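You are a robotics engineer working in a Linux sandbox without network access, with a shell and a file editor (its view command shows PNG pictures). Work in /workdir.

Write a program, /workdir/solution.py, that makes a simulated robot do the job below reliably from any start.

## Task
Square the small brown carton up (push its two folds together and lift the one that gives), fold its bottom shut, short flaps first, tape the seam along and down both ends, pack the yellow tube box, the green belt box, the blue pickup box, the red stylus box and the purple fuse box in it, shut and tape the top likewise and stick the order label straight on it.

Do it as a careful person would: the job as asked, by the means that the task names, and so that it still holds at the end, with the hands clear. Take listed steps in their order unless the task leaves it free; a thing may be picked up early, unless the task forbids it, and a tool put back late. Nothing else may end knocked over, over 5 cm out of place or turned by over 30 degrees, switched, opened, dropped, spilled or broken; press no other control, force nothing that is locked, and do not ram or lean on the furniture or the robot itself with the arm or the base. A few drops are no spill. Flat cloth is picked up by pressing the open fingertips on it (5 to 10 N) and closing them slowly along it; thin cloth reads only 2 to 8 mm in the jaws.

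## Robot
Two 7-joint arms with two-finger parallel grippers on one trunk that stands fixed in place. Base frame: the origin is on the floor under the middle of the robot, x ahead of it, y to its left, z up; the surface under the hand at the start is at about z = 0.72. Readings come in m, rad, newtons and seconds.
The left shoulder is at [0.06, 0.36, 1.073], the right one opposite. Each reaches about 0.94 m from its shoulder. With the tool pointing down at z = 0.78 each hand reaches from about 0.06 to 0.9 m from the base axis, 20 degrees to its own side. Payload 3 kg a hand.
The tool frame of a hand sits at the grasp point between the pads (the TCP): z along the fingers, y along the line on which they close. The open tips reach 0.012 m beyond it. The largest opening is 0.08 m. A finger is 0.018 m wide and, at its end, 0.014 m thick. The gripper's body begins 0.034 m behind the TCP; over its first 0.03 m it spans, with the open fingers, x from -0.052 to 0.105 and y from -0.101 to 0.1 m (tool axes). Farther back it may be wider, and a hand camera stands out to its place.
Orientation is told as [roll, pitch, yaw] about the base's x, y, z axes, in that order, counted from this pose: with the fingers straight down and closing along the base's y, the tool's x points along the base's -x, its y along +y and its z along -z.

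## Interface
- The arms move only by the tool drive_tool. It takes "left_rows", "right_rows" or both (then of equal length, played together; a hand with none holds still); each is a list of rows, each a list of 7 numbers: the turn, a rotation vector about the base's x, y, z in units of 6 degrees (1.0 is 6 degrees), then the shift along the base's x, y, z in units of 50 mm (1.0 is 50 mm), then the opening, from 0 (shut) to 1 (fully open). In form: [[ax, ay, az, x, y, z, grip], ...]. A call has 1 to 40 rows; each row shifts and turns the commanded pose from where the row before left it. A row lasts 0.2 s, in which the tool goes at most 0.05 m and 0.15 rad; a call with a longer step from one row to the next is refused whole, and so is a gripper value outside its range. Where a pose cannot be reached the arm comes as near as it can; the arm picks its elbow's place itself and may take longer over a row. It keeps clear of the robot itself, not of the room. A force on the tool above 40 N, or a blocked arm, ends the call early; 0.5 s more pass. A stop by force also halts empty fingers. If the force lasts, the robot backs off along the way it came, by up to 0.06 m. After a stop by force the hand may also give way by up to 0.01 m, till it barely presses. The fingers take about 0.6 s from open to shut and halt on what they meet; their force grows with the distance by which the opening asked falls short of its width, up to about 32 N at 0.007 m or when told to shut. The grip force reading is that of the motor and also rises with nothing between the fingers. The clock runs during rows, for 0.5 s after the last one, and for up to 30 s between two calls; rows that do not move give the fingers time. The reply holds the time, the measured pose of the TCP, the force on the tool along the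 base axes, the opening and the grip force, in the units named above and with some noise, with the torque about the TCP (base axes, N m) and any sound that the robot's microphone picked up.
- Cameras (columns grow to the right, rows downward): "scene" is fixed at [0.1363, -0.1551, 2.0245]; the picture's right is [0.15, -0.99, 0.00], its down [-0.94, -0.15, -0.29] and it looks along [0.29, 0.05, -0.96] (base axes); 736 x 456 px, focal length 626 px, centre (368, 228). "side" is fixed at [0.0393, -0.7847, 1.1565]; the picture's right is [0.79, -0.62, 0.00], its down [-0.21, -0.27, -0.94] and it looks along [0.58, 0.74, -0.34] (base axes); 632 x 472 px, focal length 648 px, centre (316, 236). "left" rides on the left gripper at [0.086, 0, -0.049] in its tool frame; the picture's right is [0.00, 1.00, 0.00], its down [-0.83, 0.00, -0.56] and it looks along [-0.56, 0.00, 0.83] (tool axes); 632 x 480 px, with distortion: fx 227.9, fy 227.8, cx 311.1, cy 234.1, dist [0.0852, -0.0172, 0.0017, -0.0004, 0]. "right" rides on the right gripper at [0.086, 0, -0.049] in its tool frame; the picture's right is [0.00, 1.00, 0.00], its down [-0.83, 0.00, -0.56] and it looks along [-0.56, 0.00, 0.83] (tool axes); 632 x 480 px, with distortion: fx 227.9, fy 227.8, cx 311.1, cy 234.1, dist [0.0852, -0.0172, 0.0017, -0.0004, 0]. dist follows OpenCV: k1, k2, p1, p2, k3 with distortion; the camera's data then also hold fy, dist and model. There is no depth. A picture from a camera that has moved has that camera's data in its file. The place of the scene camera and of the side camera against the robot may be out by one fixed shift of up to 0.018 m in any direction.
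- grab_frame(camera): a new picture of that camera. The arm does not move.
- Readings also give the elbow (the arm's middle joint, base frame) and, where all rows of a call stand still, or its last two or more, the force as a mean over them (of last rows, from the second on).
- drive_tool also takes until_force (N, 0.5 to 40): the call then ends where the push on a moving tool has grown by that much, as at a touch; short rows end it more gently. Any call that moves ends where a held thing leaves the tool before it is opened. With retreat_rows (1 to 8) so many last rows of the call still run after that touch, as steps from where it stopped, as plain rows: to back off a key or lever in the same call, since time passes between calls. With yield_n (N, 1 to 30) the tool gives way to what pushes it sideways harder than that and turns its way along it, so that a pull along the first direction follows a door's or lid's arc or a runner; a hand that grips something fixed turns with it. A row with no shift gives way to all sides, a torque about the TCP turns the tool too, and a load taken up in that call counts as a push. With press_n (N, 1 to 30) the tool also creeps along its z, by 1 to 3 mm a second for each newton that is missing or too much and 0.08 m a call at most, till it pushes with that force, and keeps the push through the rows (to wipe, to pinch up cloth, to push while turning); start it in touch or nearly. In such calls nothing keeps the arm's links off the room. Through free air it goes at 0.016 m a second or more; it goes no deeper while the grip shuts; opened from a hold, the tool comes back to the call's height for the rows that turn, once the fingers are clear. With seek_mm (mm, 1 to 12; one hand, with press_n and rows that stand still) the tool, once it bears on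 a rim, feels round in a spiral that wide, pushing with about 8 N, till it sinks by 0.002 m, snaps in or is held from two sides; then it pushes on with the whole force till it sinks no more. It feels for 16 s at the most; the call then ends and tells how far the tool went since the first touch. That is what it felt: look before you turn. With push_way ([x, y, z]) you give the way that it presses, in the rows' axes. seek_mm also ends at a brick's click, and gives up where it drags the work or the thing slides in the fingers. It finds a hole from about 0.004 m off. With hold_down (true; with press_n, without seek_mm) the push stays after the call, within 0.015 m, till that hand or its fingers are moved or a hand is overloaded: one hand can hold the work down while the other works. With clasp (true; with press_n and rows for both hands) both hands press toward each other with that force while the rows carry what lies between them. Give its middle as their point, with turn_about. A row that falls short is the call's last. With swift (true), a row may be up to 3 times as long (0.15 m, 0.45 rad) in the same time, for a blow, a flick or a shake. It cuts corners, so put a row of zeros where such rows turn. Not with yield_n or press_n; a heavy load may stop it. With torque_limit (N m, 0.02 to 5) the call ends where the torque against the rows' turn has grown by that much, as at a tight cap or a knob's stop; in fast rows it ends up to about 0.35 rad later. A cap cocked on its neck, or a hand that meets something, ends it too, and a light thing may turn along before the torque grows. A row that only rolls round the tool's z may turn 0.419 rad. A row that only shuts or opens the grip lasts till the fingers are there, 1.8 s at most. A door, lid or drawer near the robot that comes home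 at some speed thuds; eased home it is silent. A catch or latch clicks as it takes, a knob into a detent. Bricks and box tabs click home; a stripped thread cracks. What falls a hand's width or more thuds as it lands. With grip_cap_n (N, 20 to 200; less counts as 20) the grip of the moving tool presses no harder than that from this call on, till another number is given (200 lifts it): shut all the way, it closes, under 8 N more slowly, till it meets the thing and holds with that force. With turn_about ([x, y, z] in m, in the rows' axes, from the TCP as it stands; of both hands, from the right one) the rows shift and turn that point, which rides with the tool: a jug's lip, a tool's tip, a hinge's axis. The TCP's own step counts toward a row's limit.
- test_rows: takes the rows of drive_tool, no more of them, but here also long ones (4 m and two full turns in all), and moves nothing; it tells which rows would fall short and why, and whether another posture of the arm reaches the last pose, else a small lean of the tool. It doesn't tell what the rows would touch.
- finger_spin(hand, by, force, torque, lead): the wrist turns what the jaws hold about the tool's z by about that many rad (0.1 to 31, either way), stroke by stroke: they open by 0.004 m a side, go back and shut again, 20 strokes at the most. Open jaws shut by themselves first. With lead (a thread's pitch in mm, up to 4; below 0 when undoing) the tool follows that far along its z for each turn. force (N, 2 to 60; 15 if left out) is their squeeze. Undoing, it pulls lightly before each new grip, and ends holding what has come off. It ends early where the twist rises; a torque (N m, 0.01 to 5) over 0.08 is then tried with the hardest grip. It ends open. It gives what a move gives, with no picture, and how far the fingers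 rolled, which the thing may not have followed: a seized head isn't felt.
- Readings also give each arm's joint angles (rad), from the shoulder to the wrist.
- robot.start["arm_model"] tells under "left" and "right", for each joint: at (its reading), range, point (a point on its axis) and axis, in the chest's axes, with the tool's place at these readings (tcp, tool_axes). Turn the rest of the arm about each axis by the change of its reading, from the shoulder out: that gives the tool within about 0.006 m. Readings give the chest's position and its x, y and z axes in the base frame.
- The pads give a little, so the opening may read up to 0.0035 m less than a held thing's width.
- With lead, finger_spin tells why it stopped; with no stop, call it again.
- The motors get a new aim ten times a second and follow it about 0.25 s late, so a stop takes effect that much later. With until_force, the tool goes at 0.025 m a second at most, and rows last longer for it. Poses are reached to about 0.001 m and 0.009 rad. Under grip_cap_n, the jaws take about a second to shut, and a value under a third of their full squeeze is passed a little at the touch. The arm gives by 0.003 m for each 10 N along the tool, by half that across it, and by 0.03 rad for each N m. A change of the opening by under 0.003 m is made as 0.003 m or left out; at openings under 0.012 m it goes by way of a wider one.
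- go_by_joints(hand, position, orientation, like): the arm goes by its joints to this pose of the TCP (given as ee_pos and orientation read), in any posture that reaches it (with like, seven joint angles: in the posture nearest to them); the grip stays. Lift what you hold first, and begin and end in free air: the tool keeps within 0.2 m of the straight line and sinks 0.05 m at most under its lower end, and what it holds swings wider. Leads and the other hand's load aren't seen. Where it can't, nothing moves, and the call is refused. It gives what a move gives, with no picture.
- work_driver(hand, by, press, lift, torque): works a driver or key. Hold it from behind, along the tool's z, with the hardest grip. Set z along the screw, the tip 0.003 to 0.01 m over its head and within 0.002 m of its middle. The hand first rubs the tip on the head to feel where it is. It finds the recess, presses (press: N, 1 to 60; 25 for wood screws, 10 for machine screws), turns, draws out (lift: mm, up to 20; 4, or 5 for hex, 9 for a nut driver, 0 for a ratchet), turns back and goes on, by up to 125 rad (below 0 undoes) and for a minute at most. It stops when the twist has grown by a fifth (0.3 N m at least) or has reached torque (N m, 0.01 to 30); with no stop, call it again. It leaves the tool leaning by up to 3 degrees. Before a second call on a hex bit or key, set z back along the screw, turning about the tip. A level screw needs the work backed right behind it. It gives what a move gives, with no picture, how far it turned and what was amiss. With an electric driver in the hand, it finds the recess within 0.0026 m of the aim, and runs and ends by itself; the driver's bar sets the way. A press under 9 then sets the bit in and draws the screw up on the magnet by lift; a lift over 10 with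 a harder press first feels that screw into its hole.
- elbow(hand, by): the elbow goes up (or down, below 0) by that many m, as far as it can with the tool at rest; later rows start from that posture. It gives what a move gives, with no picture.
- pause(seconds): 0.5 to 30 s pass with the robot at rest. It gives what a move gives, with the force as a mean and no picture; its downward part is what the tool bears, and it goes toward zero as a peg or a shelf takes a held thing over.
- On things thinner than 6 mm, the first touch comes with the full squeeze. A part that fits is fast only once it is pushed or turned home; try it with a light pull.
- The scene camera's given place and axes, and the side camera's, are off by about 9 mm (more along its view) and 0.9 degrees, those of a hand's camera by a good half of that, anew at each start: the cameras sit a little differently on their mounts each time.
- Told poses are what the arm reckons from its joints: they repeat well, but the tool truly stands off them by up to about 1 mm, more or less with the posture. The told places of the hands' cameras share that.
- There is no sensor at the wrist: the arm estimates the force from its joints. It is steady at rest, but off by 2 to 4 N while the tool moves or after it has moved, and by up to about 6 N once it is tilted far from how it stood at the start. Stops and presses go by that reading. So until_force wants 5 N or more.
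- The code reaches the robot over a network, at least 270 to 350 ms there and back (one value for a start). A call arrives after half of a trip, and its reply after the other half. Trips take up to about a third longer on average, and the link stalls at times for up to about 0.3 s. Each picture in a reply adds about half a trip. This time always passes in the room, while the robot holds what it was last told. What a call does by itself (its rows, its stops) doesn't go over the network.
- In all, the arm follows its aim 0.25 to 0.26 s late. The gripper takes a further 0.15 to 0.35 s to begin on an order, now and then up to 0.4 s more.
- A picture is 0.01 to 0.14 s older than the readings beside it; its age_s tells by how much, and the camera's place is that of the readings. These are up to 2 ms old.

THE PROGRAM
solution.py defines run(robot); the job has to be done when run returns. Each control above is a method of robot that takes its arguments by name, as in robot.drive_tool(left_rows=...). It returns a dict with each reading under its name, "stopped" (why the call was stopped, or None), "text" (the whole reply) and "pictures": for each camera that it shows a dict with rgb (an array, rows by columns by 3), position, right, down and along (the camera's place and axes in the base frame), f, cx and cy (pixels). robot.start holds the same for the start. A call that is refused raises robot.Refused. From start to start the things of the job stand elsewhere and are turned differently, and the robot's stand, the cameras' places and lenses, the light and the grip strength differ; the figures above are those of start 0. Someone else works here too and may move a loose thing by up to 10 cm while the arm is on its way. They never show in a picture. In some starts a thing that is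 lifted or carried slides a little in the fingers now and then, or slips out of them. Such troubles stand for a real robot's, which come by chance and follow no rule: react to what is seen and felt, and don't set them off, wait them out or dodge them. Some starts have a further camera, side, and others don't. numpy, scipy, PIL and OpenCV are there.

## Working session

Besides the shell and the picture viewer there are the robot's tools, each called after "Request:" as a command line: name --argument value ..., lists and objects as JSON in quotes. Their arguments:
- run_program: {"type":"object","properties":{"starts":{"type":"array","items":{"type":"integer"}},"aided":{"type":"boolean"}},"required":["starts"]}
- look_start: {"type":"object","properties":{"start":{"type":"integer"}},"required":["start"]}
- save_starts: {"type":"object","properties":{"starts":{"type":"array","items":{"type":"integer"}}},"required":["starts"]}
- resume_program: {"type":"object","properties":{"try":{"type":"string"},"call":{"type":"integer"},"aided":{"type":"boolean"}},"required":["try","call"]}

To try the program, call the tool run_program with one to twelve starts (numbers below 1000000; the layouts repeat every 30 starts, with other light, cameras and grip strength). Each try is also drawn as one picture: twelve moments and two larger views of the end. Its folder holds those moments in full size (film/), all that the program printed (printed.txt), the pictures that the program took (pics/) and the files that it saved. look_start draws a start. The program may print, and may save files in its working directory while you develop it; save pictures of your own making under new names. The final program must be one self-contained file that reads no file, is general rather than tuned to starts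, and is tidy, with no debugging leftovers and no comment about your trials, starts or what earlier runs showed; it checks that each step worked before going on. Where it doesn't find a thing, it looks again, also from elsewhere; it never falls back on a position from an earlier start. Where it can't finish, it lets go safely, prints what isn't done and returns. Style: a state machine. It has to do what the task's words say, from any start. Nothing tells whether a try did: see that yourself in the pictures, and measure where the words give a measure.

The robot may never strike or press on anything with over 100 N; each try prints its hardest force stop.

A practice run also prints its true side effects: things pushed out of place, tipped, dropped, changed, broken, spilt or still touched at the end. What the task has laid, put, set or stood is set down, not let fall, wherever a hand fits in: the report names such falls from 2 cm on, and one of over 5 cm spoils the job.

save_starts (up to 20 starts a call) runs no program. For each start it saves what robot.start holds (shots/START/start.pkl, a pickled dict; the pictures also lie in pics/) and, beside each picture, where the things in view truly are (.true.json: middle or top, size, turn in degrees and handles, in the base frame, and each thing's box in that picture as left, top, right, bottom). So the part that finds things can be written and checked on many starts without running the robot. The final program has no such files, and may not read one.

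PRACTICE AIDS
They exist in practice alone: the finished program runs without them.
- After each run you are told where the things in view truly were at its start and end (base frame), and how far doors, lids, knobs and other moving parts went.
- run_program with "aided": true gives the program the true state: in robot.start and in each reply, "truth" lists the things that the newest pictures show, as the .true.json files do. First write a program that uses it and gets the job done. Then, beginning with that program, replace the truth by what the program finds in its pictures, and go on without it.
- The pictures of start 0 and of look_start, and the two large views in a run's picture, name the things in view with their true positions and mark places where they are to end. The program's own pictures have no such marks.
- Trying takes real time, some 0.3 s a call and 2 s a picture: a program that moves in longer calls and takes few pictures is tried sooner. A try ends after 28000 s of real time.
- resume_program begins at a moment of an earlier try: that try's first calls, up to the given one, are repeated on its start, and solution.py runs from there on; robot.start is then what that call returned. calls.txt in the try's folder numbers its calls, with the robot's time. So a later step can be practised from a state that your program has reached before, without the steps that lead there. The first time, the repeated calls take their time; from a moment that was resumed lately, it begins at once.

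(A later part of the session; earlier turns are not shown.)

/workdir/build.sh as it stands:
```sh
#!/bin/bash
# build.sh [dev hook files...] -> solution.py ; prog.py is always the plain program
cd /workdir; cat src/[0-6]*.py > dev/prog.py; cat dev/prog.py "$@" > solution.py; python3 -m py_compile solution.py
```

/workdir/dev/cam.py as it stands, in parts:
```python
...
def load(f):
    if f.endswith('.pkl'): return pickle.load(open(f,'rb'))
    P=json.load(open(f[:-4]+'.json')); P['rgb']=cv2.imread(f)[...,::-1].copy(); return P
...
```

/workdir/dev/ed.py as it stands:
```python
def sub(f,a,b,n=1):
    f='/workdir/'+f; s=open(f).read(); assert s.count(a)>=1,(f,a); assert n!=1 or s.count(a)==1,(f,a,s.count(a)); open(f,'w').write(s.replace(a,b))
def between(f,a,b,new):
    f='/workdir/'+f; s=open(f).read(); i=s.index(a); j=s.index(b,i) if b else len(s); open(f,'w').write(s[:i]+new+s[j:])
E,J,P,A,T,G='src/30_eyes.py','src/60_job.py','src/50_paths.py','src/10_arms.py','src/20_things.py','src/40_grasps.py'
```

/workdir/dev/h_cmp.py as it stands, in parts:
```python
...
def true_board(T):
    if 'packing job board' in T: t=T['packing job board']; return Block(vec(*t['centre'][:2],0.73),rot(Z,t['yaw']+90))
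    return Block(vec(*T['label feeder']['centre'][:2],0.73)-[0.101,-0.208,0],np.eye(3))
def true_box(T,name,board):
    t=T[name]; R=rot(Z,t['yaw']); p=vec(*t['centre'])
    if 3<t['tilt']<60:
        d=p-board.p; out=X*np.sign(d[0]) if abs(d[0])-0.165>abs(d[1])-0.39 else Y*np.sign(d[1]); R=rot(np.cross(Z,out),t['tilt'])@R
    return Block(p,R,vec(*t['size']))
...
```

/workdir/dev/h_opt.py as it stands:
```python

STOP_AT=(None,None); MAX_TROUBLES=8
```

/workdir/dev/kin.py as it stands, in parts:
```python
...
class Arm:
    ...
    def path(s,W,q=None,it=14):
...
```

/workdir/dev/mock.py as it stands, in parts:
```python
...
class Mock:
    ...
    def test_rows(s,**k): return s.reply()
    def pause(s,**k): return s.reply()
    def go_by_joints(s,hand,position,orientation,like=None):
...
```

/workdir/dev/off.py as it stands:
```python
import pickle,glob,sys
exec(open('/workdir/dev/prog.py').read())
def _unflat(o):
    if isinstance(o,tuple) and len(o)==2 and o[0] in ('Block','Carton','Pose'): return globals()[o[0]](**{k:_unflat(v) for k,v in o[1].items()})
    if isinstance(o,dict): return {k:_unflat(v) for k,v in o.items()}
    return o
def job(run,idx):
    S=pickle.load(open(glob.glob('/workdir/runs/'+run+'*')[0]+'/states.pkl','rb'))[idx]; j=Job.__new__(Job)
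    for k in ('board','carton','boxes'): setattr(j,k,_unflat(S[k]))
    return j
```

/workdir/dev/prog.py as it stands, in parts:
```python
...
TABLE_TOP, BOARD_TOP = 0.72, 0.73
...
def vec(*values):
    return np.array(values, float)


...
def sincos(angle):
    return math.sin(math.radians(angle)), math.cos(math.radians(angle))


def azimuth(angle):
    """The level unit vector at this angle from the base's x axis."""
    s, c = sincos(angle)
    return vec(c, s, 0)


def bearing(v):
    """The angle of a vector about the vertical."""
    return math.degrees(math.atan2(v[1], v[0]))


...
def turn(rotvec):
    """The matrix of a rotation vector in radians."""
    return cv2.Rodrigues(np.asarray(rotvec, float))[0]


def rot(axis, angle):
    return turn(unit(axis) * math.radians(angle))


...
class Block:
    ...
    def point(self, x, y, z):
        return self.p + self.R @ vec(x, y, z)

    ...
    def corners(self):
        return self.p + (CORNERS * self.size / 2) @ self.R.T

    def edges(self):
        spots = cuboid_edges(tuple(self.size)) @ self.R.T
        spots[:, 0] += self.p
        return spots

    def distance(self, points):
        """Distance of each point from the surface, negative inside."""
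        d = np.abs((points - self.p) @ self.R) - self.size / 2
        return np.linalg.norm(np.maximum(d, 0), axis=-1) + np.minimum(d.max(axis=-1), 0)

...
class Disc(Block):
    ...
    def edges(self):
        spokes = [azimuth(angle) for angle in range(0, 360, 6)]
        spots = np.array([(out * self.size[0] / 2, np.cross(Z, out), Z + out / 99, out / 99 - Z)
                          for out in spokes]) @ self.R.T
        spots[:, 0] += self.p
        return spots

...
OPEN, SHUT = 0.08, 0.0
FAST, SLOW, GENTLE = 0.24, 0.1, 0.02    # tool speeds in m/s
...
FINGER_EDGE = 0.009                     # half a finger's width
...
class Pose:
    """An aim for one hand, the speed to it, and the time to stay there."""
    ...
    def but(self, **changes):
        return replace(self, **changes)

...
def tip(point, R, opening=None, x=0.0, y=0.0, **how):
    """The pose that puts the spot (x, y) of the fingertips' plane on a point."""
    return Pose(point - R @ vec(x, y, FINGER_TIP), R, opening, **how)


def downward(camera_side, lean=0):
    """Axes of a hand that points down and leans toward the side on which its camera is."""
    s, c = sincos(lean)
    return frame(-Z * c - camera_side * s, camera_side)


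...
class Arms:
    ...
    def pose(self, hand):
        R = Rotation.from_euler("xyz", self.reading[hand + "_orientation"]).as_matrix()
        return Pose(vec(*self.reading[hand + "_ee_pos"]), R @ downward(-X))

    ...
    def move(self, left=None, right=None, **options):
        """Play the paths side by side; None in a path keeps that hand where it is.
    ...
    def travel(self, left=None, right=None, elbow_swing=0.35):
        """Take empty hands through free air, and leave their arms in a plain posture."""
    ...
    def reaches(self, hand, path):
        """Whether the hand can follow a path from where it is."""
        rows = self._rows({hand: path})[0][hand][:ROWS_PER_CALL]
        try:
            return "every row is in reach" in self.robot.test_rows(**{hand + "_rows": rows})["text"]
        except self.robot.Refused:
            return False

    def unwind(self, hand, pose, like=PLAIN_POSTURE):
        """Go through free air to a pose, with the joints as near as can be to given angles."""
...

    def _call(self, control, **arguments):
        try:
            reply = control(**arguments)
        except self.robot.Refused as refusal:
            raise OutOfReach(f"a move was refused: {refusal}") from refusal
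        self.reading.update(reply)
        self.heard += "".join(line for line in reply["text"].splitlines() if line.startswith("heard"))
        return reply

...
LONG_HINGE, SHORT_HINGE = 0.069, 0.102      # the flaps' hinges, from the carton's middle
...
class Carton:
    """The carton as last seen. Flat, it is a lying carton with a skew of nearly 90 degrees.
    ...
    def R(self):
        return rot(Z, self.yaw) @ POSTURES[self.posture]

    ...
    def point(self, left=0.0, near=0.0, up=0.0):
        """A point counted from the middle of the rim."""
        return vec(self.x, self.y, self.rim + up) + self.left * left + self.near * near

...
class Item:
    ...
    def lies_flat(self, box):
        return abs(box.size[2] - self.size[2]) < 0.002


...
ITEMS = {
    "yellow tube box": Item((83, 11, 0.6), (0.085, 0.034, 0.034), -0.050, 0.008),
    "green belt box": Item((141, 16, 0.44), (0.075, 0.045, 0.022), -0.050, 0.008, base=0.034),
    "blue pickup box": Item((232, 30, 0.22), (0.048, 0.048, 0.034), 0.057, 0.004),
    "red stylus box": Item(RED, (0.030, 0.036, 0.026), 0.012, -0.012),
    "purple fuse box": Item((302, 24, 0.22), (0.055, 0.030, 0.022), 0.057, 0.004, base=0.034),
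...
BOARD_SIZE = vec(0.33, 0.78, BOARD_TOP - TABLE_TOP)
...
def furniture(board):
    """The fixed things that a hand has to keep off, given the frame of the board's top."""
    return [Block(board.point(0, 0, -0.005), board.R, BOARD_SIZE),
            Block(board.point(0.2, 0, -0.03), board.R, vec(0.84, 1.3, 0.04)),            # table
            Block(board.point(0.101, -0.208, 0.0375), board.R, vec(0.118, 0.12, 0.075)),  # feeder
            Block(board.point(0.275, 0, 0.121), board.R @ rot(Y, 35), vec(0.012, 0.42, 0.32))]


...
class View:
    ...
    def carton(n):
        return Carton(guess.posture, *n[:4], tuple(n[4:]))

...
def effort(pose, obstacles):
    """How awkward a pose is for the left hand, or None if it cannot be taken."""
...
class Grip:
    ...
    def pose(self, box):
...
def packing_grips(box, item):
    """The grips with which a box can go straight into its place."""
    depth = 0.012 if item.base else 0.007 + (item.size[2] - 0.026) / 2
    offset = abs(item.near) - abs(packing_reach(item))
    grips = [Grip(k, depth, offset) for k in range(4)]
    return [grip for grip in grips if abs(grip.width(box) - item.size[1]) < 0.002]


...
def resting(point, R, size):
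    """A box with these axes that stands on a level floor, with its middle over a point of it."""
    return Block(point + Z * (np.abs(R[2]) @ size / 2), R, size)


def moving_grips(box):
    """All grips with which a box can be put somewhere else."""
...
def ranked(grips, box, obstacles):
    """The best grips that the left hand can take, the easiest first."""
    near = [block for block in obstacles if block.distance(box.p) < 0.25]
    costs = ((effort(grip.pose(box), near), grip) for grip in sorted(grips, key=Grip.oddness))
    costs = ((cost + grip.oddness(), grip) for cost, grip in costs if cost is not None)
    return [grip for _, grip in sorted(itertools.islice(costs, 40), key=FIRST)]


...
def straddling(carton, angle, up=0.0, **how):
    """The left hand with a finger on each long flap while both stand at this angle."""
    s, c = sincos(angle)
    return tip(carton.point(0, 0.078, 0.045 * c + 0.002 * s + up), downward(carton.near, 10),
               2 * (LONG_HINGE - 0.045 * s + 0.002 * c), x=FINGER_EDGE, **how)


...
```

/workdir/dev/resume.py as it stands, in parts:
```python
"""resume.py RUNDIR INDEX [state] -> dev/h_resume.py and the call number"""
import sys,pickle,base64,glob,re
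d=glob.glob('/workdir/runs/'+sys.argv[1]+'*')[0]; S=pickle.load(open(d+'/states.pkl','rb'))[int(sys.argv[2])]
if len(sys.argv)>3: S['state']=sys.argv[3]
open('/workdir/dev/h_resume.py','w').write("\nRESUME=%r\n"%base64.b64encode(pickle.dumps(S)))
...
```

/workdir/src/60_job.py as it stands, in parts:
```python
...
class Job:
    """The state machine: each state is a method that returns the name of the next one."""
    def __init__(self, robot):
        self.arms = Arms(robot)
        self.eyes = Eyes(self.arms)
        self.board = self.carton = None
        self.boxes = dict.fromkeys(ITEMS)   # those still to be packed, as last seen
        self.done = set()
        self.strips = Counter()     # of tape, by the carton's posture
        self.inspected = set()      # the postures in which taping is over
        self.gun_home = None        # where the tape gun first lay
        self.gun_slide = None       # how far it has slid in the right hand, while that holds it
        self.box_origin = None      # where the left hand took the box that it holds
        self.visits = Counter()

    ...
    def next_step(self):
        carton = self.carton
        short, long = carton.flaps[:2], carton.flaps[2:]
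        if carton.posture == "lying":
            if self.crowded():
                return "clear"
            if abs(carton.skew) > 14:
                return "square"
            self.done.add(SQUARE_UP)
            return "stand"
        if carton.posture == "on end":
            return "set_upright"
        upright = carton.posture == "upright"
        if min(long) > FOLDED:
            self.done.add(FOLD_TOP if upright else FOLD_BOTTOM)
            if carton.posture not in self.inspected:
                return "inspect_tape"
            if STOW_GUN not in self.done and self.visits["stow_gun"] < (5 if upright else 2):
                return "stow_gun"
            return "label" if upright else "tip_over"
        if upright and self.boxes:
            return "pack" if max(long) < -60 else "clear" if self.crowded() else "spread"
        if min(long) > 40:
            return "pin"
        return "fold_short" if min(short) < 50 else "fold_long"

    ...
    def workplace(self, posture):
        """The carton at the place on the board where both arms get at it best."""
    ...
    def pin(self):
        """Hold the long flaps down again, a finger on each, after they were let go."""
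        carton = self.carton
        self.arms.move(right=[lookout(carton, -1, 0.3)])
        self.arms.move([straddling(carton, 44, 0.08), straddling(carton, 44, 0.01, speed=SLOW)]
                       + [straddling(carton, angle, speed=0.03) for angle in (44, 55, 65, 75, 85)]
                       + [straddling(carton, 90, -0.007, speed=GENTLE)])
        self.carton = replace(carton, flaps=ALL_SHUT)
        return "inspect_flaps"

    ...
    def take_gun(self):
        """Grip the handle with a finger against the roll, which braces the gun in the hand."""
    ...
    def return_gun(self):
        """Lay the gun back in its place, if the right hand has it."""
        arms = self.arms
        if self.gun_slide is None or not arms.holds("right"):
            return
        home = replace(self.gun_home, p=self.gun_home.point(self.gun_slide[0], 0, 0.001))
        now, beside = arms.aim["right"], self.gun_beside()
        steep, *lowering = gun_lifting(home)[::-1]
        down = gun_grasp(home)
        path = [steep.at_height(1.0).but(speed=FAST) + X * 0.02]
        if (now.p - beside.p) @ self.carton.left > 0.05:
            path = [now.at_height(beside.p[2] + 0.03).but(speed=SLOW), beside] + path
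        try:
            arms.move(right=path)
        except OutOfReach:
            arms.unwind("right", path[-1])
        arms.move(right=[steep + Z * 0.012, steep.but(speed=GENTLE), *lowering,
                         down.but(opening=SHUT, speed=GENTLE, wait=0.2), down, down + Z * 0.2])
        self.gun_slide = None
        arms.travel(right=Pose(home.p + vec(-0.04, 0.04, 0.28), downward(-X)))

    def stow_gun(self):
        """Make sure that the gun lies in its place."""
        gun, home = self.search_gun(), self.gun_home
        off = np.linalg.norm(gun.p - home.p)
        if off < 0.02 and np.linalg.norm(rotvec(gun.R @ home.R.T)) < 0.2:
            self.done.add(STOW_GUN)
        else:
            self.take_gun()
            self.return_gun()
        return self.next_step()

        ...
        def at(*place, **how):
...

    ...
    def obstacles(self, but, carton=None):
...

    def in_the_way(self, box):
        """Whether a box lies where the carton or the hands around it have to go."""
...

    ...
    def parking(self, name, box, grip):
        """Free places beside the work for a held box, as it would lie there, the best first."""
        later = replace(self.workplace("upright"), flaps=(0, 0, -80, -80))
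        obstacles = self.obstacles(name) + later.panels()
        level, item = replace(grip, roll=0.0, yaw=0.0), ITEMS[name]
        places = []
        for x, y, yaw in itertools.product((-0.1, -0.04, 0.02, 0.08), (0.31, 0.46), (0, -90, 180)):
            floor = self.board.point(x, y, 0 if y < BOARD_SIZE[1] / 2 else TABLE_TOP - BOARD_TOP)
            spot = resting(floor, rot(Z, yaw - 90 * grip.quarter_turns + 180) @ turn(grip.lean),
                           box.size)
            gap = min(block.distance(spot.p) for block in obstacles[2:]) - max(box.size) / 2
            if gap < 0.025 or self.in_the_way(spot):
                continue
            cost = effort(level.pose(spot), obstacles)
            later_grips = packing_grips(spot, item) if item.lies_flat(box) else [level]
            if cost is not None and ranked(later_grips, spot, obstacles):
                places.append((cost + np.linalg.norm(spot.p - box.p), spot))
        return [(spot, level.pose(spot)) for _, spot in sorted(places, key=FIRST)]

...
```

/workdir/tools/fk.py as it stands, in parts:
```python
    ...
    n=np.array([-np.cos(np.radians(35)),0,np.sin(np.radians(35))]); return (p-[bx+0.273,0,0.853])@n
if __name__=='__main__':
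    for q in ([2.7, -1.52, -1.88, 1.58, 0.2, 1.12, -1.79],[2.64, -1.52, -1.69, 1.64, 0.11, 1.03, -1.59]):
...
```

View /workdir/v/a.png

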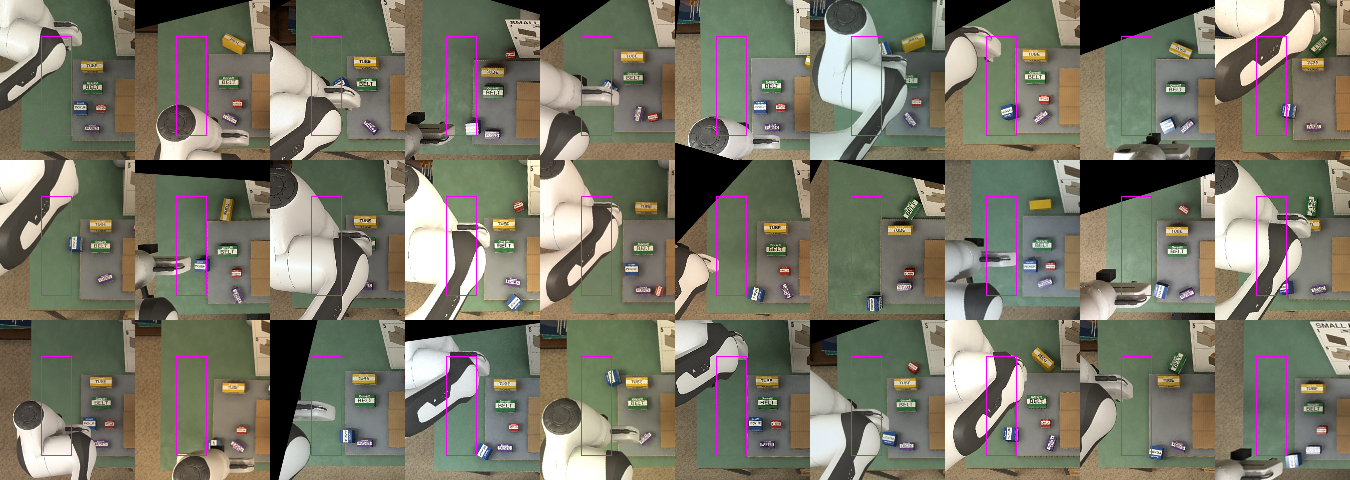

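```bash
cd /workdir; cat > /tmp/e.py <<'EOF'
exec(open('dev/ed.py').read())
between(J,'''        for x, y, yaw in itertools.product((-0.1, -0.04''','''        return [(spot, level.pose(spot))''','''        for x, y, yaw in itertools.product(np.linspace(-0.11, 0.115, 6), (0.3, 0.34, 0.46, 0.52),
                                           (0, -90, 180)):
            floor = self.board.point(x, y, 0 if y < BOARD_SIZE[1] / 2 else TABLE_TOP - BOARD_TOP)
            spot = resting(floor, rot(Z, yaw - 90 * grip.quarter_turns + 180) @ turn(grip.lean),
                           box.size)
            gap = min(block.distance(spot.p) for block in obstacles[2:]) - max(box.size) / 2
            if gap < 0.012 or self.in_the_way(spot):
                continue
            cost = effort(level.pose(spot), obstacles)
            later_grips = packing_grips(spot, item) if item.lies_flat(box) else [level]
            if cost is not None and ranked(later_grips, spot, obstacles):
                places.append((cost + np.linalg.norm(spot.p - box.p) - min(gap, 0.035) * 40, spot))
''')
sub(A,'''    def _call(self, control''','''    def lift_elbow(self, hand, height):
        """Swing an elbow up to a height, as far as it goes, while the hand stays where it is."""
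        by = height - self.reading[hand + "_elbow"][2]
        if by > 0.03:
            with suppress(OutOfReach):
                self._call(self.robot.elbow, hand=hand, by=by)

    def _call(self, control''')
sub(J,'''            self.take_gun()
            arms.move(right=[at(-0.135''','''            self.take_gun()
            arms.lift_elbow("right", 1.25)      # keeps the wrist off the leaflet
            arms.move(right=[at(-0.135''')
between(J,'''        try:
            arms.move(right=path)
        except OutOfReach:
            arms.unwind("right", path[-1])''','''        self.gun_slide = None
        arms.travel(right=Pose(home.p''','''        laying = [steep + Z * 0.012, steep.but(speed=GENTLE), *lowering,
                  down.but(opening=SHUT, speed=GENTLE, wait=0.2), down, down + Z * 0.2]
        with suppress(OutOfReach):
            arms.move(right=path)
        if not arms.reaches("right", laying):
            arms.unwind("right", path[-1])
        arms.move(right=laying)
''')
sub(P,'''    s, c = sincos(angle)
    return tip(carton.point(0, 0.078, 0.045 * c + 0.002 * s + up), downward(carton.near, 10),
               2 * (LONG_HINGE - 0.045 * s + 0.002 * c), x=FINGER_EDGE, **how)
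''','''    (s, c), radius = sincos(angle), np.interp(angle, [30, 44], [0.062, 0.045])
    return tip(carton.point(0, 0.078, radius * c + 0.002 * s + up), downward(carton.near, 10),
               2 * (LONG_HINGE - radius * s + 0.002 * c), x=FINGER_EDGE, **how)
''')
sub(J,'''        self.arms.move([straddling(carton, 44, 0.08), straddling(carton, 44, 0.01, speed=SLOW)]
                       + [straddling(carton, angle, speed=0.03) for angle in (44, 55, 65, 75, 85)]
''','''        self.arms.move([straddling(carton, 30, 0.07), straddling(carton, 30, 0.012, speed=SLOW)]
                       + [straddling(carton, angle, speed=0.03) for angle in (30, 44, 55, 65, 75, 85)]
''')
sub(J,"        if min(long) > 40:\n","        if min(long) > 27:\n")
EOF
python3 /tmp/e.py; ./build.sh; cat > dev/t_boxes.py <<'EOF'
"""Offline: can all boxes be cleared and packed (true places, one box moved at random)?"""
exec(open('/workdir/dev/off.py').read()); exec(open('/workdir/dev/h_cmp.py').read().split('_SUP=[]')[0])
import json,random,time
from multiprocessing import Pool
def truth(s):
    T={}
    for f in glob.glob(f'/workdir/shots/{s}/**/*.true.json',recursive=True):
        j=json.load(open(f)); j=j if isinstance(j,list) else j.get('things',j.get('truth')); T.update({t['name']:t for t in j})
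    return T
def shift(j,n):
    box=j.boxes[n]; G=ranked(moving_grips(box),box,j.obstacles(n))
    if not G: return 'no way'
    P=j.parking(n,box,G[0])
    if not P: return 'no place'
    j.boxes[n]=P[0][0]; j.moves+=1
def one(a):
    s,seed=a; random.seed(seed*10000+s); T=truth(s); j=Job.__new__(Job); j.board=B=true_board(T); j.moves=0
    j.boxes={n:true_box(T,n,B) for n in ITEMS if n in T and T[n]['tilt']<60}
    j.carton=Carton('lying',*B.point(-.025,.05,0)[:2],0,88)
    for n in list(j.boxes):
        if j.in_the_way(j.boxes[n]):
            r=shift(j,n)
            if r: return s,seed,'clear',n,r
    j.carton=replace(j.workplace('upright'),flaps=(0,0,-84,-84)); victim=random.choice(list(j.boxes)) if seed else None
    for n in list(j.boxes):
        if n==victim:
            for _ in range(50):
                b=j.boxes[n]; d=azimuth(random.uniform(0,360))*random.uniform(0.04,0.1); p=b.p+d; r=(p-B.p); on=abs(r[0])<0.165 and r[1]<0.39
                nb=resting(vec(p[0],p[1],0.73 if on else 0.72),rot(Z,bearing(b.R[:,0])+random.uniform(-20,20)),b.size)
                if r[0]>-0.19 and min(o.distance(nb.edges()[:,0]).min() for o in j.obstacles(n)[2:])>0.004 and B and furniture(B)[0].distance(nb.corners()).min()>-0.001: j.boxes[n]=nb; break
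        for k in range(4):
            b=j.boxes[n]
            if ranked(packing_grips(b,ITEMS[n]),b,j.obstacles(n)): break
            r=shift(j,n)
            if r=='no way' and j.in_the_way(b):
                j.carton.flaps=(0,0,3,3); r=shift(j,n); j.carton.flaps=(0,0,-84,-84); j.moves+=10
            if r: return s,seed,'pack',n,r,(b.p-B.p).round(3).tolist(),round(bearing(b.R[:,0])),B.p[:2].tolist()
        else: return s,seed,'loop',n
        del j.boxes[n]
    return j.moves
if __name__=='__main__':
    S=sorted(int(d.split('/')[-1]) for d in glob.glob('/workdir/shots/*'))
    with Pool(8) as p: R=p.map(one,[(s,k) for k in range(int(sys.argv[1])) for s in S],1)
    print(sorted(Counter(r for r in R if isinstance(r,int)).items())); [print(r) for r in R if not isinstance(r,int)]
EOF
nproc; export OMP_NUM_THREADS=1; time python3 dev/t_boxes.py 5 2>&1 | tail -30
```

```text
2
Still running in the background as job /tmp/bash_jobs.1000/35176df27db3 (pid 5781).
```

```bash
cat /tmp/bash_jobs.1000/35176df27db3/stdout /tmp/bash_jobs.1000/35176df27db3/stderr | tail -40
```

```text
2
[(0, 16), (1, 208), (2, 85), (3, 28), (4, 2), (11, 4), (12, 2), (13, 3)]
(0, 2, 'pack', 'red stylus box', 'no way', [-0.032, 0.193, 0.013], -73, [0.552, -0.202])
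(6, 2, 'pack', 'yellow tube box', 'no way', [0.278, 0.265, 0.007], 122, [0.66, -0.2])

real	14m13.629s
user	21m46.344s
sys	0m2.434s
```

```bash
cd /workdir; grep -B6 -A3 "TROUBLE" runs/088_start2003/log.txt | grep -v ' ~' | cut -c1-290; echo; grep -B9 -A6 "TROUBLE" runs/088_start2006/log.txt | grep -v ' ~' | cut -c1-200; echo; grep -h "see taped" runs/088_*/log.txt | cut -c12-120; grep -n -B8 "False" runs/088_start2007/log.txt | grep -v ' ~' | cut -c1-170 | head
```

```text
  see shows_inside [] 0s True
[19] pack t=344 upright 0.401 -0.020 y123.4 s-3 [  1   1 -81 -84]
  #122 t350 drive l[0.3394,0.3163,0.8455]F[0,1,2]w0.0659  C[0.442,-0.074,0.775]y-146t90 btf-84 bw93 ftf-82 ltf0 lw87 rtf0
  see find_box [1.0] 0s ('blue p', [32.5, 28.9, 74.7], 'yaw151', 'tilt0', 'h0.034', [0.5, 0.8, 0.0], 151.0, 0)
  #124 t351 drive l[0.3374,0.3099,0.8291]F[0,1,1]w0.0659  left hand out of reach, approached as far as the arm can: row 1 (row 1: the arm would meet the robot's body; short by 0.009 m and 0.017 rad) C[0.442,-0.074,0.775]y-146t90 bbf90 btf-84 bw93 ftf-82 ltf0 lw87
  TROUBLE a pose was out of reach
  #125 t355 drive l[0.3378,0.3101,1.0595]F[-1,1,0]w0.0759  C[0.442,-0.074,0.775]y-146t90 btf-84 ftf-82 ltf0 rtf0
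  #126 t356 drive r[0.5383,-0.2273,1.0193]F[0,-1,-1]w0.0799  C[0.442,-0.074,0.775]y-146t90 btf-84 ftf-82 ltf0 rtf0

  #74 t228 drive l[0.4453,0.0043,0.8993]F[-2,-1,14]w0.0486  C[0.529,-0.043,0.841]y16t90 bbf90 bw93 fbf90 ftf2 lbf90 ltf0 lw87 rbf90
[12] inspect_flaps t=228 inverted 0.513 0.025 y105.5 s4 [90 90 90 90]
  #75 t229 drive r[0.5666,-0.1671,1.0885]F[1,0,-2]w0.08  C[0.529,-0.043,0.841]y16t90 bbf90 bw93 fbf90 ftf2 lbf90 ltf0 lw87 rbf90
  #77 t231 drive r[0.5945,-0.2646,1.0878]F[1,1,-2]w0.08  C[0.529,-0.043,0.841]y16t90 bbf90 bw93 fbf90 ftf2 lbf90 ltf0 lw87 rbf90
  see find_carton [0.84] 1s ('inverted', 'inverted', [0.5, 1.8], [-0.9, -0.3], [86, 88, 89, 69], [90, 90, 90, 90])
  TROUBLE the long flaps are not shut
  #79 t236 drive l[0.445,0.0062,1.0599]F[0,1,-1]w0.0586  C[0.529,-0.043,0.841]y16t90 bbf90 bw93 fbf90 lbf90 ltf0 lw87 rbf90 rw87
  #80 t237 drive r[0.5943,-0.2645,1.0873]F[1,2,-2]w0.08  C[0.529,-0.043,0.841]y16t90 bbf90 bw93 fbf90 lbf90 ltf0 lw87 rbf90 rw87
[13] assess t=237 inverted 0.514 0.026 y105.1 s3 [86 88 89 69]
  #81 t241 drive l[0.4747,0.1703,1.088]F[-2,-2,0]w0.0797 r[0.5524,-0.1181,1.0883]F[0,1,-1]w0.08  C[0.529,-0.043,0.841]y16t90 bbf90 bw93 fbf90 ftf2 lbf90 lw87 rbf90 rw87

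 [0.48, 0.46, 0.41, 0.33, 0.09, 0.08, 0.09, 0.09, 0.26, 0.23, 0.26, 0.23] 0s True
 [0.46, 0.43, 0.39, 0.3, 0.18, 0.17, 0.18, 0.2, 0.33, 0.3, 0.33, 0.29] 0s True
 [0.44, 0.45, 0.39, 0.36, 0.1, 0.09, 0.1, 0.09, 0.24, 0.21, 0.24, 0.2] 0s True
 [0.43, 0.44, 0.4, 0.34, 0.14, 0.14, 0.14, 0.19, 0.28, 0.27, 0.28, 0.27] 0s True
 [0.47, 0.47, 0.41, 0.36, 0.09, 0.09, 0.09, 0.09, 0.27, 0.25, 0.27, 0.26] 0s True
 [0.46, 0.46, 0.4, 0.34, 0.16, 0.16, 0.16, 0.22, 0.32, 0.29, 0.32, 0.28] 0s True
 [0.43, 0.42, 0.38, 0.31, 0.1, 0.09, 0.1, 0.09, 0.28, 0.26, 0.28, 0.24] 0s True
 [0.42, 0.39, 0.35, 0.25, 0.19, 0.19, 0.19, 0.21, 0.3, 0.28, 0.3, 0.26] 0s True
 [0.43, 0.45, 0.41, 0.38, 0.09, 0.09, 0.09, 0.08, 0.22, 0.2, 0.22, 0.2] 0s True
 [0.39, 0.45, 0.42, 0.4, 0.13, 0.11, 0.13, 0.19, 0.29, 0.27, 0.29, 0.24] 0s True
 [0.42, 0.4, 0.37, 0.3, 0.1, 0.09, 0.1, 0.1, 0.32, 0.28, 0.32, 0.27] 0s True
 [0.42, 0.39, 0.36, 0.27, 0.2, 0.19, 0.2, 0.19, 0.4, 0.37, 0.4, 0.36] 0s True
 [0.44, 0.44, 0.39, 0.34, 0.1, 0.09, 0.1, 0.09, 0.17, 0.17, 0.17, 0.17] 0s True
 [0.43, 0.44, 0.4, 0.32, 0.15, 0.15, 0.15, 0.19, 0.26, 0.24, 0.26, 0.24] 0s True
 [0.45, 0.44, 0.38, 0.31, 0.08, 0.08, 0.08, 0.08, 0.24, 0.03] 0s False
 [0.46, 0.44, 0.38, 0.32, 0.09, 0.08, 0.09, 0.09, 0.22, 0.21, 0.22, 0.19] 0s True
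 [0.42, 0.45, 0.41, 0.39, 0.09, 0.08, 0.09, 0.08, 0.22, 0.2, 0.22, 0.2] 0s True
 [0.39, 0.44, 0.43, 0.39, 0.13, 0.13, 0.13, 0.2, 0.29, 0.26, 0.29, 0.25] 0s True
 [0.43, 0.45, 0.42, 0.39, 0.09, 0.09, 0.09, 0.08, 0.22, 0.18, 0.22, 0.2] 0s True
 [0.4, 0.44, 0.42, 0.38, 0.14, 0.13, 0.14, 0.19, 0.29, 0.26, 0.29, 0.27] 0s True
143-[12] inspect_tape t=252 inverted 0.479 0.038 y112.2 s2 [90 88 90 86]
144-  #89 t255 drive l[0.5688,0.158,1.0243]F[2,-1,1]w0.0801 r[0.3885,-0.0817,1.0247]F[0,1,-2]w0.0801  C[0.502,-0.03,0.841]y22t90 bbf90 bw93 fbf90 lbf90 ltf0 lw87 rbf90 rw
146-  #90 t260 go_by l[0.5686,0.1578,1.0249]F[0,1,2]w0.0801  C[0.502,-0.03,0.841]y22t90 bbf90 bw93 fbf90 lbf90 ltf0 lw87 rbf90 rw87
147-  see find_carton [0.72] 1s ('inverted', 'inverted', [0.9, 0.7], [0.9, 1.6], [89, 88, 89, 91], [90, 90, 90, 90])
148-  #93 t264 drive l[0.4226,0.1766,1.0874]F[-1,-2,2]w0.0801 r[0.5358,-0.1012,1.0878]F[1,0,0]w0.0801  C[0.502,-0.03,0.841]y22t90 bbf90 bw93 fbf90 ftf1 lbf90 lw87 rbf90 r
150-  #94 t270 go_by l[0.4223,0.1768,1.0878]F[0,-2,3]w0.0801  C[0.502,-0.03,0.841]y22t90 bbf90 bw93 fbf90 ftf1 lbf90 lw87 rbf90 rw87
151:  see taped [0.45, 0.44, 0.38, 0.31, 0.08, 0.08, 0.08, 0.08, 0.24, 0.03] 0s False
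```

```bash
cd /workdir; cat src/25_fit.py; sed -n 1,215p src/30_eyes.py
```

```text
# ------------------------------------------------------------------------- fitting to pictures

@dataclass
class View:
    """A picture from a hand's camera."""
    hand: str
    p: np.ndarray           # the camera's place
    R: np.ndarray           # its axes: right, down, along
    lens: np.ndarray        # its matrix
    bend: np.ndarray        # and its distortion
    light: np.ndarray       # log of the green channel
    warm: np.ndarray        # log of red over green; 0 on the grey board
    yellow: np.ndarray      # log of green over blue; 0 on the grey board
    screens: list           # blocks that hide what is behind them

    def corrected(self, mount=np.zeros(6), cast=np.zeros(2)):
        """The view with an error of the camera's mount or a colour cast taken out."""
        view = replace(self, p=self.p + self.R @ mount[:3], R=self.R @ turn(mount[3:]))
        if cast.any():
            view.warm, view.yellow = self.warm - float(cast[0]), self.yellow - float(cast[1])
        return view

    def project(self, points):
        x, y, z = np.moveaxis((points - self.p) @ self.R, -1, 0)
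        x, y = x / np.maximum(z, 0.005), y / np.maximum(z, 0.005)
        k1, k2, p1, p2, k3 = self.bend
        r = np.minimum(x * x + y * y, 3.5)
        gain = 1 + r * (k1 + r * (k2 + r * k3)) + 2 * (p1 * y + p2 * x)
        return np.stack([x * gain + p2 * r, y * gain + p1 * r, np.ones_like(x)], -1) @ self.lens[:2].T

    def ground(self, pixel, z):
        """The point at a height that a pixel shows."""
        x, y = cv2.undistortPoints(vec(*pixel).reshape(1, 1, 2), self.lens, self.bend).ravel()
        ray = self.R @ vec(x, y, 1)
        return self.p + ray * (z - self.p[2]) / min(ray[2], -0.05)

    def shows(self, points, solids=()):
        """Which points are in the picture and hidden neither by a screen nor by these solids."""
        pixels = self.project(points)
        shown = ((points - self.p) @ self.R[:, 2] > 0.015) & (pixels > 4).all(axis=-1)
        shown &= (pixels < vec(*self.light.shape[::-1]) - 5).all(axis=-1)
        for block in [*self.screens, *solids]:
            shown &= block.entry(self.p, points) > 0.995
        return shown


def sample(image, pixels):
    """The values of an image at some pixels."""
    spots = np.clip(pixels, -1, 9999).astype(np.float32).reshape(-1, 2)
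    width = 1000
    padded = np.resize(spots, (len(spots) // width + 1, width, 2))
    values = cv2.remap(image, padded, None, cv2.INTER_LINEAR, borderMode=cv2.BORDER_REPLICATE)
    return values.ravel()[:len(spots)].reshape(pixels.shape[:-1])


def edge_spots(solids):
    return np.vstack([solid.edges() for solid in solids])


def contours(view, solids, behind=(), free=True):
    """The visible spots of edges at which solids turn away from the camera.

    Returns their numbers, their pixels and their outward normals in the picture. If free, only
    those count that stand against the background and not against another solid.
    """
    points, tangents, first, second = edge_spots(solids).transpose(1, 0, 2)
    rays = points - view.p
    chosen = np.flatnonzero((rays * first).sum(1) * (rays * second).sum(1) < 0)
    points, tangents = points[chosen], tangents[chosen]
    outward = np.cross(rays[chosen], tangents)
    outward *= (np.sign((outward * (first + second)[chosen]).sum(1))
                / np.linalg.norm(outward, axis=1))[:, None]
    beside = points + outward * (0.005 if free else 0.001)
    keep = view.shows(beside, () if free else [*solids, *behind])
    for solid in [*solids, *behind] * free:
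        keep &= np.isinf(solid.entry(view.p, beside))
    pixels = view.project(points[keep])
    along = view.project(points[keep] + tangents[keep] * 0.0005) - pixels
    normals = along[:, ::-1] * vec(1, -1) / np.linalg.norm(along, axis=1, keepdims=True)
    side = np.sign((normals * (view.project(beside[keep]) - pixels)).sum(1))
    return chosen[keep], pixels, normals * side[:, None]


def steps(mask, pixels, normals, reach):
    """How far outward from each pixel a mask falls off most clearly, and by how much."""
    width = int(np.clip(reach // 3, 2, 6))
    offsets = np.arange(-reach - width - 1, reach + width + 2)
    profile = sample(mask, pixels[:, None] + normals[:, None] * offsets[:, None])
    inner = slice(width, len(offsets) - width)
    fall = sum(np.roll(profile, k, 1) - np.roll(profile, -k, 1)
               for k in range(1, width + 1))[:, inner] / width
    offsets = offsets[inner]
    best = 1 + np.argmax((fall * np.exp(-(offsets / (1.5 * reach)) ** 2))[:, 1:-1], axis=1)
    before, peak, after = (fall[np.arange(len(best)), best + k] for k in (-1, 0, 1))
    shift = np.clip((after - before) / np.maximum(2 * (2 * peak - before - after), 1e-3), -1, 1)
    return offsets[best] + shift, np.maximum(peak, 0)


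def fit(scene, start, spread, reaches=(24, 16, 10, 6, 4, 3, 2)):
    """Find the numbers for which the outlines of some solids lie on the borders of masks.

    scene(numbers) lists (view, mask, solids); spread tells how far each number may be from its
    start. Returns the numbers and the share of the outlines that the masks bear out.
    """
    start, spread = np.asarray(start, float), np.asarray(spread, float)
    change, support = np.zeros(len(start)), 0.0
    for reach in reaches:
        sights = scene(start + change * spread)
        found = [contours(view, solids) for view, _, solids in sights]
        offsets, weights = np.hstack([steps(mask, pixels, normals, reach) for (_, mask, _), (
            _, pixels, normals) in zip(sights, found)])
        if len(offsets) < 12:
            return start, 0.0

        def shifts(other):
            return np.hstack([
                ((view.project(edge_spots(solids)[chosen, 0]) - pixels) * normals).sum(1)
                for (view, _, solids), (chosen, pixels, normals) in zip(scene(other), found)])

        slopes = np.column_stack([shifts(start + (change + nudge) * spread) / 0.01
                                  for nudge in np.eye(len(start)) * 0.01])
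        step, scale = np.zeros(len(start)), max(0.7, reach / 4)
        for tolerance in (4 * scale, 2 * scale, scale, scale):
            trust = weights ** 2 / (1 + ((slopes @ step - offsets) / tolerance) ** 2) ** 2
            weighted = slopes.T * trust / (2 * scale) ** 2
            step = np.linalg.solve(weighted @ slopes + np.eye(len(start)), weighted @ offsets - change)
        change += step
        support = np.mean(ramp(weights, 0.1, 0.4) * ramp(np.abs(slopes @ step - offsets), 2.5, 1.2))
    return start + change * spread, support


# ---------------------------------------------------------------------------------------- eyes

MOUNT_SPREAD = [0.004, 0.004, 0.008, 0.007, 0.007, 0.007]


def hand_blocks(pose, opening):
    """The parts of a hand, a little too large."""
    hand = Block(pose.p, pose.R)
    return ([hand.part((0, side * (opening / 2 + 0.015), -0.011), (0.022, 0.034, 0.05))
             for side in (1, -1)]
            + [hand.part((0, 0, -0.085), (0.056, 0.21, 0.104)),
               hand.part((0.093, 0, -0.06), (0.04, 0.04, 0.04)),
               hand.part((0, 0, -0.2), (0.1, 0.1, 0.14))])


def card_mask(view):
    return np.minimum(ramp(view.warm, 0.03, 0.21), ramp(view.yellow, 0.07, 0.3))


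def table_mask(view):
    return ramp(view.yellow - view.warm, 0.12, 0.32) * (view.warm < 0)


def colour_mask(view, colour):
    hue, tolerance, least = colour
    off = np.abs(wrap(np.degrees(np.arctan2(view.yellow, view.warm)) - hue))
    mask = (ramp(np.hypot(view.warm, view.yellow), 0.72 * least, 1.28 * least)
            * ramp(off, tolerance + 4, tolerance - 4))
    chroma = np.ptp(np.exp([view.light + view.warm, view.light, view.light - view.yellow]), axis=0)
    peak = cv2.dilate(chroma * mask, np.ones((5, 5)))
    return mask * ramp(chroma / (peak + 1), 0.4, 0.6)       # without the blur round bright patches


def level_frame(x, y, yaw, z=BOARD_TOP):
    return Block(vec(x, y, z), rot(Z, yaw))


def plan(views, masks, middle, half, z, pitch):
    """A map of masks on a level plane, rows along x: their sum and how many views show each cell."""
    xs, ys = (np.arange(-h, h + pitch / 2, pitch) for h in half)
    points = np.stack(np.broadcast_arrays(middle[0] + xs[:, None], middle[1] + ys, z), -1)
    shown = [view.shows(points) for view in views]
    total = sum(sample(mask, view.project(points)) * seen
                for view, mask, seen in zip(views, masks, shown))
    return points, total, sum(shown)


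def dense_places(views, masks, middle, half, z, window, least):
    """The places on a level plane around which the masks are strong, the strongest first."""
    points, total, count = plan(views, masks, middle, half, z, 0.004)
    density = cv2.blur((total / np.maximum(count, 1)).astype(np.float32),
                       tuple(round(side / 0.004) for side in window[::-1]))
    places = []
    while density.max() > least and len(places) < 4:
        places.append(points.reshape(-1, 3)[density.argmax()])
        density[np.linalg.norm(points - places[-1], axis=-1) < 0.08] = 0
    return places


def colour_cast(views, board):
    """The tint that the grey board has in one camera's views."""
    spots = np.array([board.point(x, y, 0) for x in np.linspace(-0.15, 0.15, 30)
                      for y in np.linspace(-0.37, 0.37, 70)])
    tints = np.hstack([[sample(channel, view.project(spots[view.shows(spots)]))
                        for channel in (view.warm, view.yellow)] for view in views]).T
    cast = np.zeros(2)
    for limit in (0.22, 0.12, 0.08):
        grey = np.linalg.norm(tints - cast, axis=1) < limit
        cast = np.median(tints[grey], axis=0) if grey.any() else cast
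    return cast


def region(view, block):
    """A mask of the part of a picture that a block would fill."""
    outline = cv2.convexHull(np.clip(view.project(block.corners()), -999, 9999).astype(np.int32))
    return cv2.fillConvexPoly(np.zeros(view.light.shape, np.uint8), outline, 1)


def hull_of(mask, more=0.0):
    """The filled hull of a mask's larger patches and of what adjoins them in another, or None."""
    count, patches = cv2.connectedComponents((np.maximum(mask, more) > 0.4).astype(np.uint8))
    weights = np.bincount(patches.ravel(), (mask > 0.8).ravel(), count)
    if weights.max() < 15:
        return None
    pixels = cv2.findNonZero((weights > 0.03 * weights.max())[patches].astype(np.uint8))
    hull = cv2.fillConvexPoly(np.zeros(mask.shape, np.uint8), cv2.convexHull(pixels), 1)
    return cv2.GaussianBlur(hull.astype(np.float32), (0, 0), 0.6)


def box_hulls(views, colour, space):
    """Three readings of a box's outline within a space, each a list of views with their hulls.

    The first goes by its plain colour, the second adds faint traces of that, the third glare.
    """
    readings = [], [], []
    for view in views:
        if view.shows(space.p[None])[0]:
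            inside = region(view, space)
            light, *ground = (np.median(c[inside > 0]) for c in (view.light, view.warm, view.yellow))
            plain = colour_mask(view, colour) * inside
            faint = colour_mask(view.corrected(cast=vec(*ground)), (colour[0], colour[1] + 10, 0.2)) * inside
            glare = inside * (view.light > light + 0.3) * (1 - card_mask(view))
            hulls = hull_of(plain), hull_of(np.maximum(plain, faint)), hull_of(plain, glare)
            for reading, hull in zip(readings, hulls):
                reading += [(view, hull)] * (hulls[0] is not None and hull is not None)
    return readings


def coverage(view, mask, points):
    """How much more of a mask than of its background lies within the hull of some points."""
    hull = cv2.convexHull(np.clip(view.project(points), -999, 9999).astype(np.float32) / 4)
    small = mask[::4, ::4]
    inside = cv2.fillConvexPoly(np.zeros(small.shape, np.uint8), hull.round().astype(np.int32), 1)
    return (small[inside > 0] - 0.5).sum()


def flap_evidence(views, masks, carton):
    """How well the pictures show the edges of the flaps in work, and card between those edges."""
    panels = carton.panels()
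    flaps, walls = panels[1::3], panels[::3]
    grid = np.array(list(itertools.product(np.linspace(-0.42, 0.42, 10), [0], (-0.1, 0.15, 0.4))))
    faces = np.vstack([flap.p + (grid * flap.size) @ flap.R.T for flap in flaps])
    level = np.repeat(np.abs(carton.flaps) > FOLDED, len(grid))
    evidence = 0.0
    for view, mask in zip(views, masks):
        _, pixels, normals = contours(view, flaps, walls, free=False)
        spots = pixels[:, None] + normals[:, None] * np.arange(-3, 4)[:, None]
        profiles = np.array([sample(c, spots) for c in (view.light, view.warm, view.yellow)])
        jumps = np.abs(profiles[..., 2:] - profiles[..., :-2]).sum(axis=0).max(axis=-1)
        evidence += (ramp(jumps, 0.06, 0.25) * sample(mask, spots[:, 0]) - 0.6).sum()
        shown = view.shows(faces + unit(view.p - carton.middle) * 0.008, flaps + walls)
        pixels = view.project(faces[shown])
        light = sample(view.light, pixels)
        dark = level[shown] * ramp(light.max(initial=0) - light, 0.9, 1.4)
        evidence += (sample(mask, pixels) - 1 - dark).sum()
    return evidence


def fit_carton(views, masks, guess, reaches):
    """The support for the carton that fits best near a guess, and that carton."""
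    def carton(n):
        return Carton(guess.posture, *n[:4], tuple(n[4:]))

    def scene(n):
        panels = carton(n).panels()
        return [(view, mask, panels) for view, mask in zip(views, masks)]

    spread = [10] + [0.1] * 4 if guess.posture == "lying" else [1.5] + [4] * 4
    numbers, support = fit(scene, [guess.x, guess.y, guess.yaw, guess.skew, *guess.flaps],
                           [0.02, 0.02, 8] + spread, reaches)
    return support, carton(numbers)


def with_flaps_seen(views, masks, carton):
    """The carton with each flap at the angle that the pictures bear out best."""
    flaps = list(carton.flaps)
    for k in (2, 3, 0, 1):
        if k < 2 and min(flaps[2:]) > FOLDED:       # hidden under the long flaps
            flaps[k] = 90
            continue

        def evidence(angle):
            turned = replace(carton, flaps=(*flaps[:k], angle, *flaps[k + 1:]))
            return flap_evidence(views, masks, turned) - min(10, abs(angle - flaps[k]) / 3)

        flaps[k] = max(range(-102 if k >= 2 else -30, 91, 4), key=evidence)
    return replace(carton, flaps=tuple(flaps))


def measure_carton(views, masks, guess, flaps_known=False):
    _, carton = fit_carton(views, masks, guess, (30, 20, 12, 8, 5, 3))
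    if carton.posture in ("inverted", "upright") and not flaps_known:
        carton = with_flaps_seen(views, masks, carton)
    return fit_carton(views, masks, carton, (6, 4, 3, 2))


def carton_guesses(views, masks, expected, board):
    """For each way that the carton may lie, the place on the board where it covers most card."""
    kinds = [Carton("lying", 0, 0, 0, skew) for skew in (88, 60, 30, 0)]
    kinds += [expected if posture == expected.posture else Carton(posture, 0, 0, 100)
              for posture in ("inverted", "on end", "upright")]
    places = [board.point(x, y, 0) * vec(1, 1, 0)
              for x in np.arange(-0.15, 0.16, 0.03) for y in np.arange(-0.24, 0.31, 0.03)]
    for kind in kinds:
        guesses = []
        for yaw in kind.yaw + np.arange(-90, 90, 15):
            shape = replace(kind, x=0, y=0, yaw=yaw)
            points = np.vstack([panel.corners() for panel in shape.panels()])
            guesses += [(sum(coverage(view, mask, points + place) for view, mask in zip(views, masks)),
                         replace(shape, x=place[0], y=place[1])) for place in places]
        yield max(guesses, key=FIRST)[1]


def fit_box(hulls, guess, floor, tilt):
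    """The support for the best box near a guess with its lowest corner on a floor, and that box."""
    def box(n):
        R = turn(n[2:]) @ guess.R
        height = (np.hypot(R[2], 0.02) - 0.02 * (1 - R[2] ** 2)) @ guess.size / 2
        return Block(vec(n[0], n[1], floor + height), R, guess.size)

    numbers, support = fit(lambda n: [(view, hull, [box(n)]) for view, hull in hulls],
                           [*guess.p[:2], 0, 0, 0], [0.02, 0.02, tilt, tilt, 0.6],
                           (16, 12, 8, 6, 4, 3, 2, 2))
    return support, box(numbers)


def measure_box(hulls, size, board):
    """The support for the box that fills some hulls, level or tilted, and that box."""
    view, hull = max(hulls, key=lambda pair: pair[1].sum())
    place = view.ground(np.argwhere(hull > 0.5).mean(axis=0)[::-1], BOARD_TOP + size[2] / 2)
    off_board = replace(furniture(board)[0], size=BOARD_SIZE + Z).distance(place)
    floors = [BOARD_TOP] * int(off_board < 0.015) + [TABLE_TOP] * int(off_board > -0.015)
    support, level = max((fit_box(hulls, Block(place, rot(Z, yaw), size), floor, 1e-4)
                          for yaw in range(0, 180, 30) for floor in floors), key=FIRST)
    tilted_support, tilted = max(
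```

```bash
cd /workdir; sed -i 's/    def pause(s,\*\*k): return s.reply()/    def pause(s,**k): return s.reply()\n    def elbow(s,**k): return s.reply()/; s/h+._joint angles.:\[0,0,0,2,0,1,0\]/&,h+"_elbow":[0,0,1.1]/' dev/mock.py; python3 dev/mock.py 1 2>/dev/null; python3 dev/resume.py 088_start2005 34 pin; grep -n " 70[0-2]\.[0-9] s" runs/088_start2005/calls.txt; ./build.sh dev/h_log.py dev/h_cmp.py dev/h_opt.py dev/h_resume.py
```

```text
The carton is packed, taped and labelled.
528.9 173 {'survey': 1, 'clear': 1, 'assess': 8, 'square': 1, 'stand': 1, 'fold_short': 2, 'fold_long': 2, 'inspect_flaps': 2, 'tape': 2, 'inspect_tape': 2, 'stow_gun': 2, 'tip_over': 1, 'set_upright': 1, 'spread': 1, 'pack': 5, 'label': 1, 'inspect_label': 1}
/workdir/runs/088_start2005 pin n 267 t 702.3
265 702.3 s go_by_joints
266 702.7 s grab_frame
265:265 702.3 s go_by_joints
266:266 702.7 s grab_frame
```

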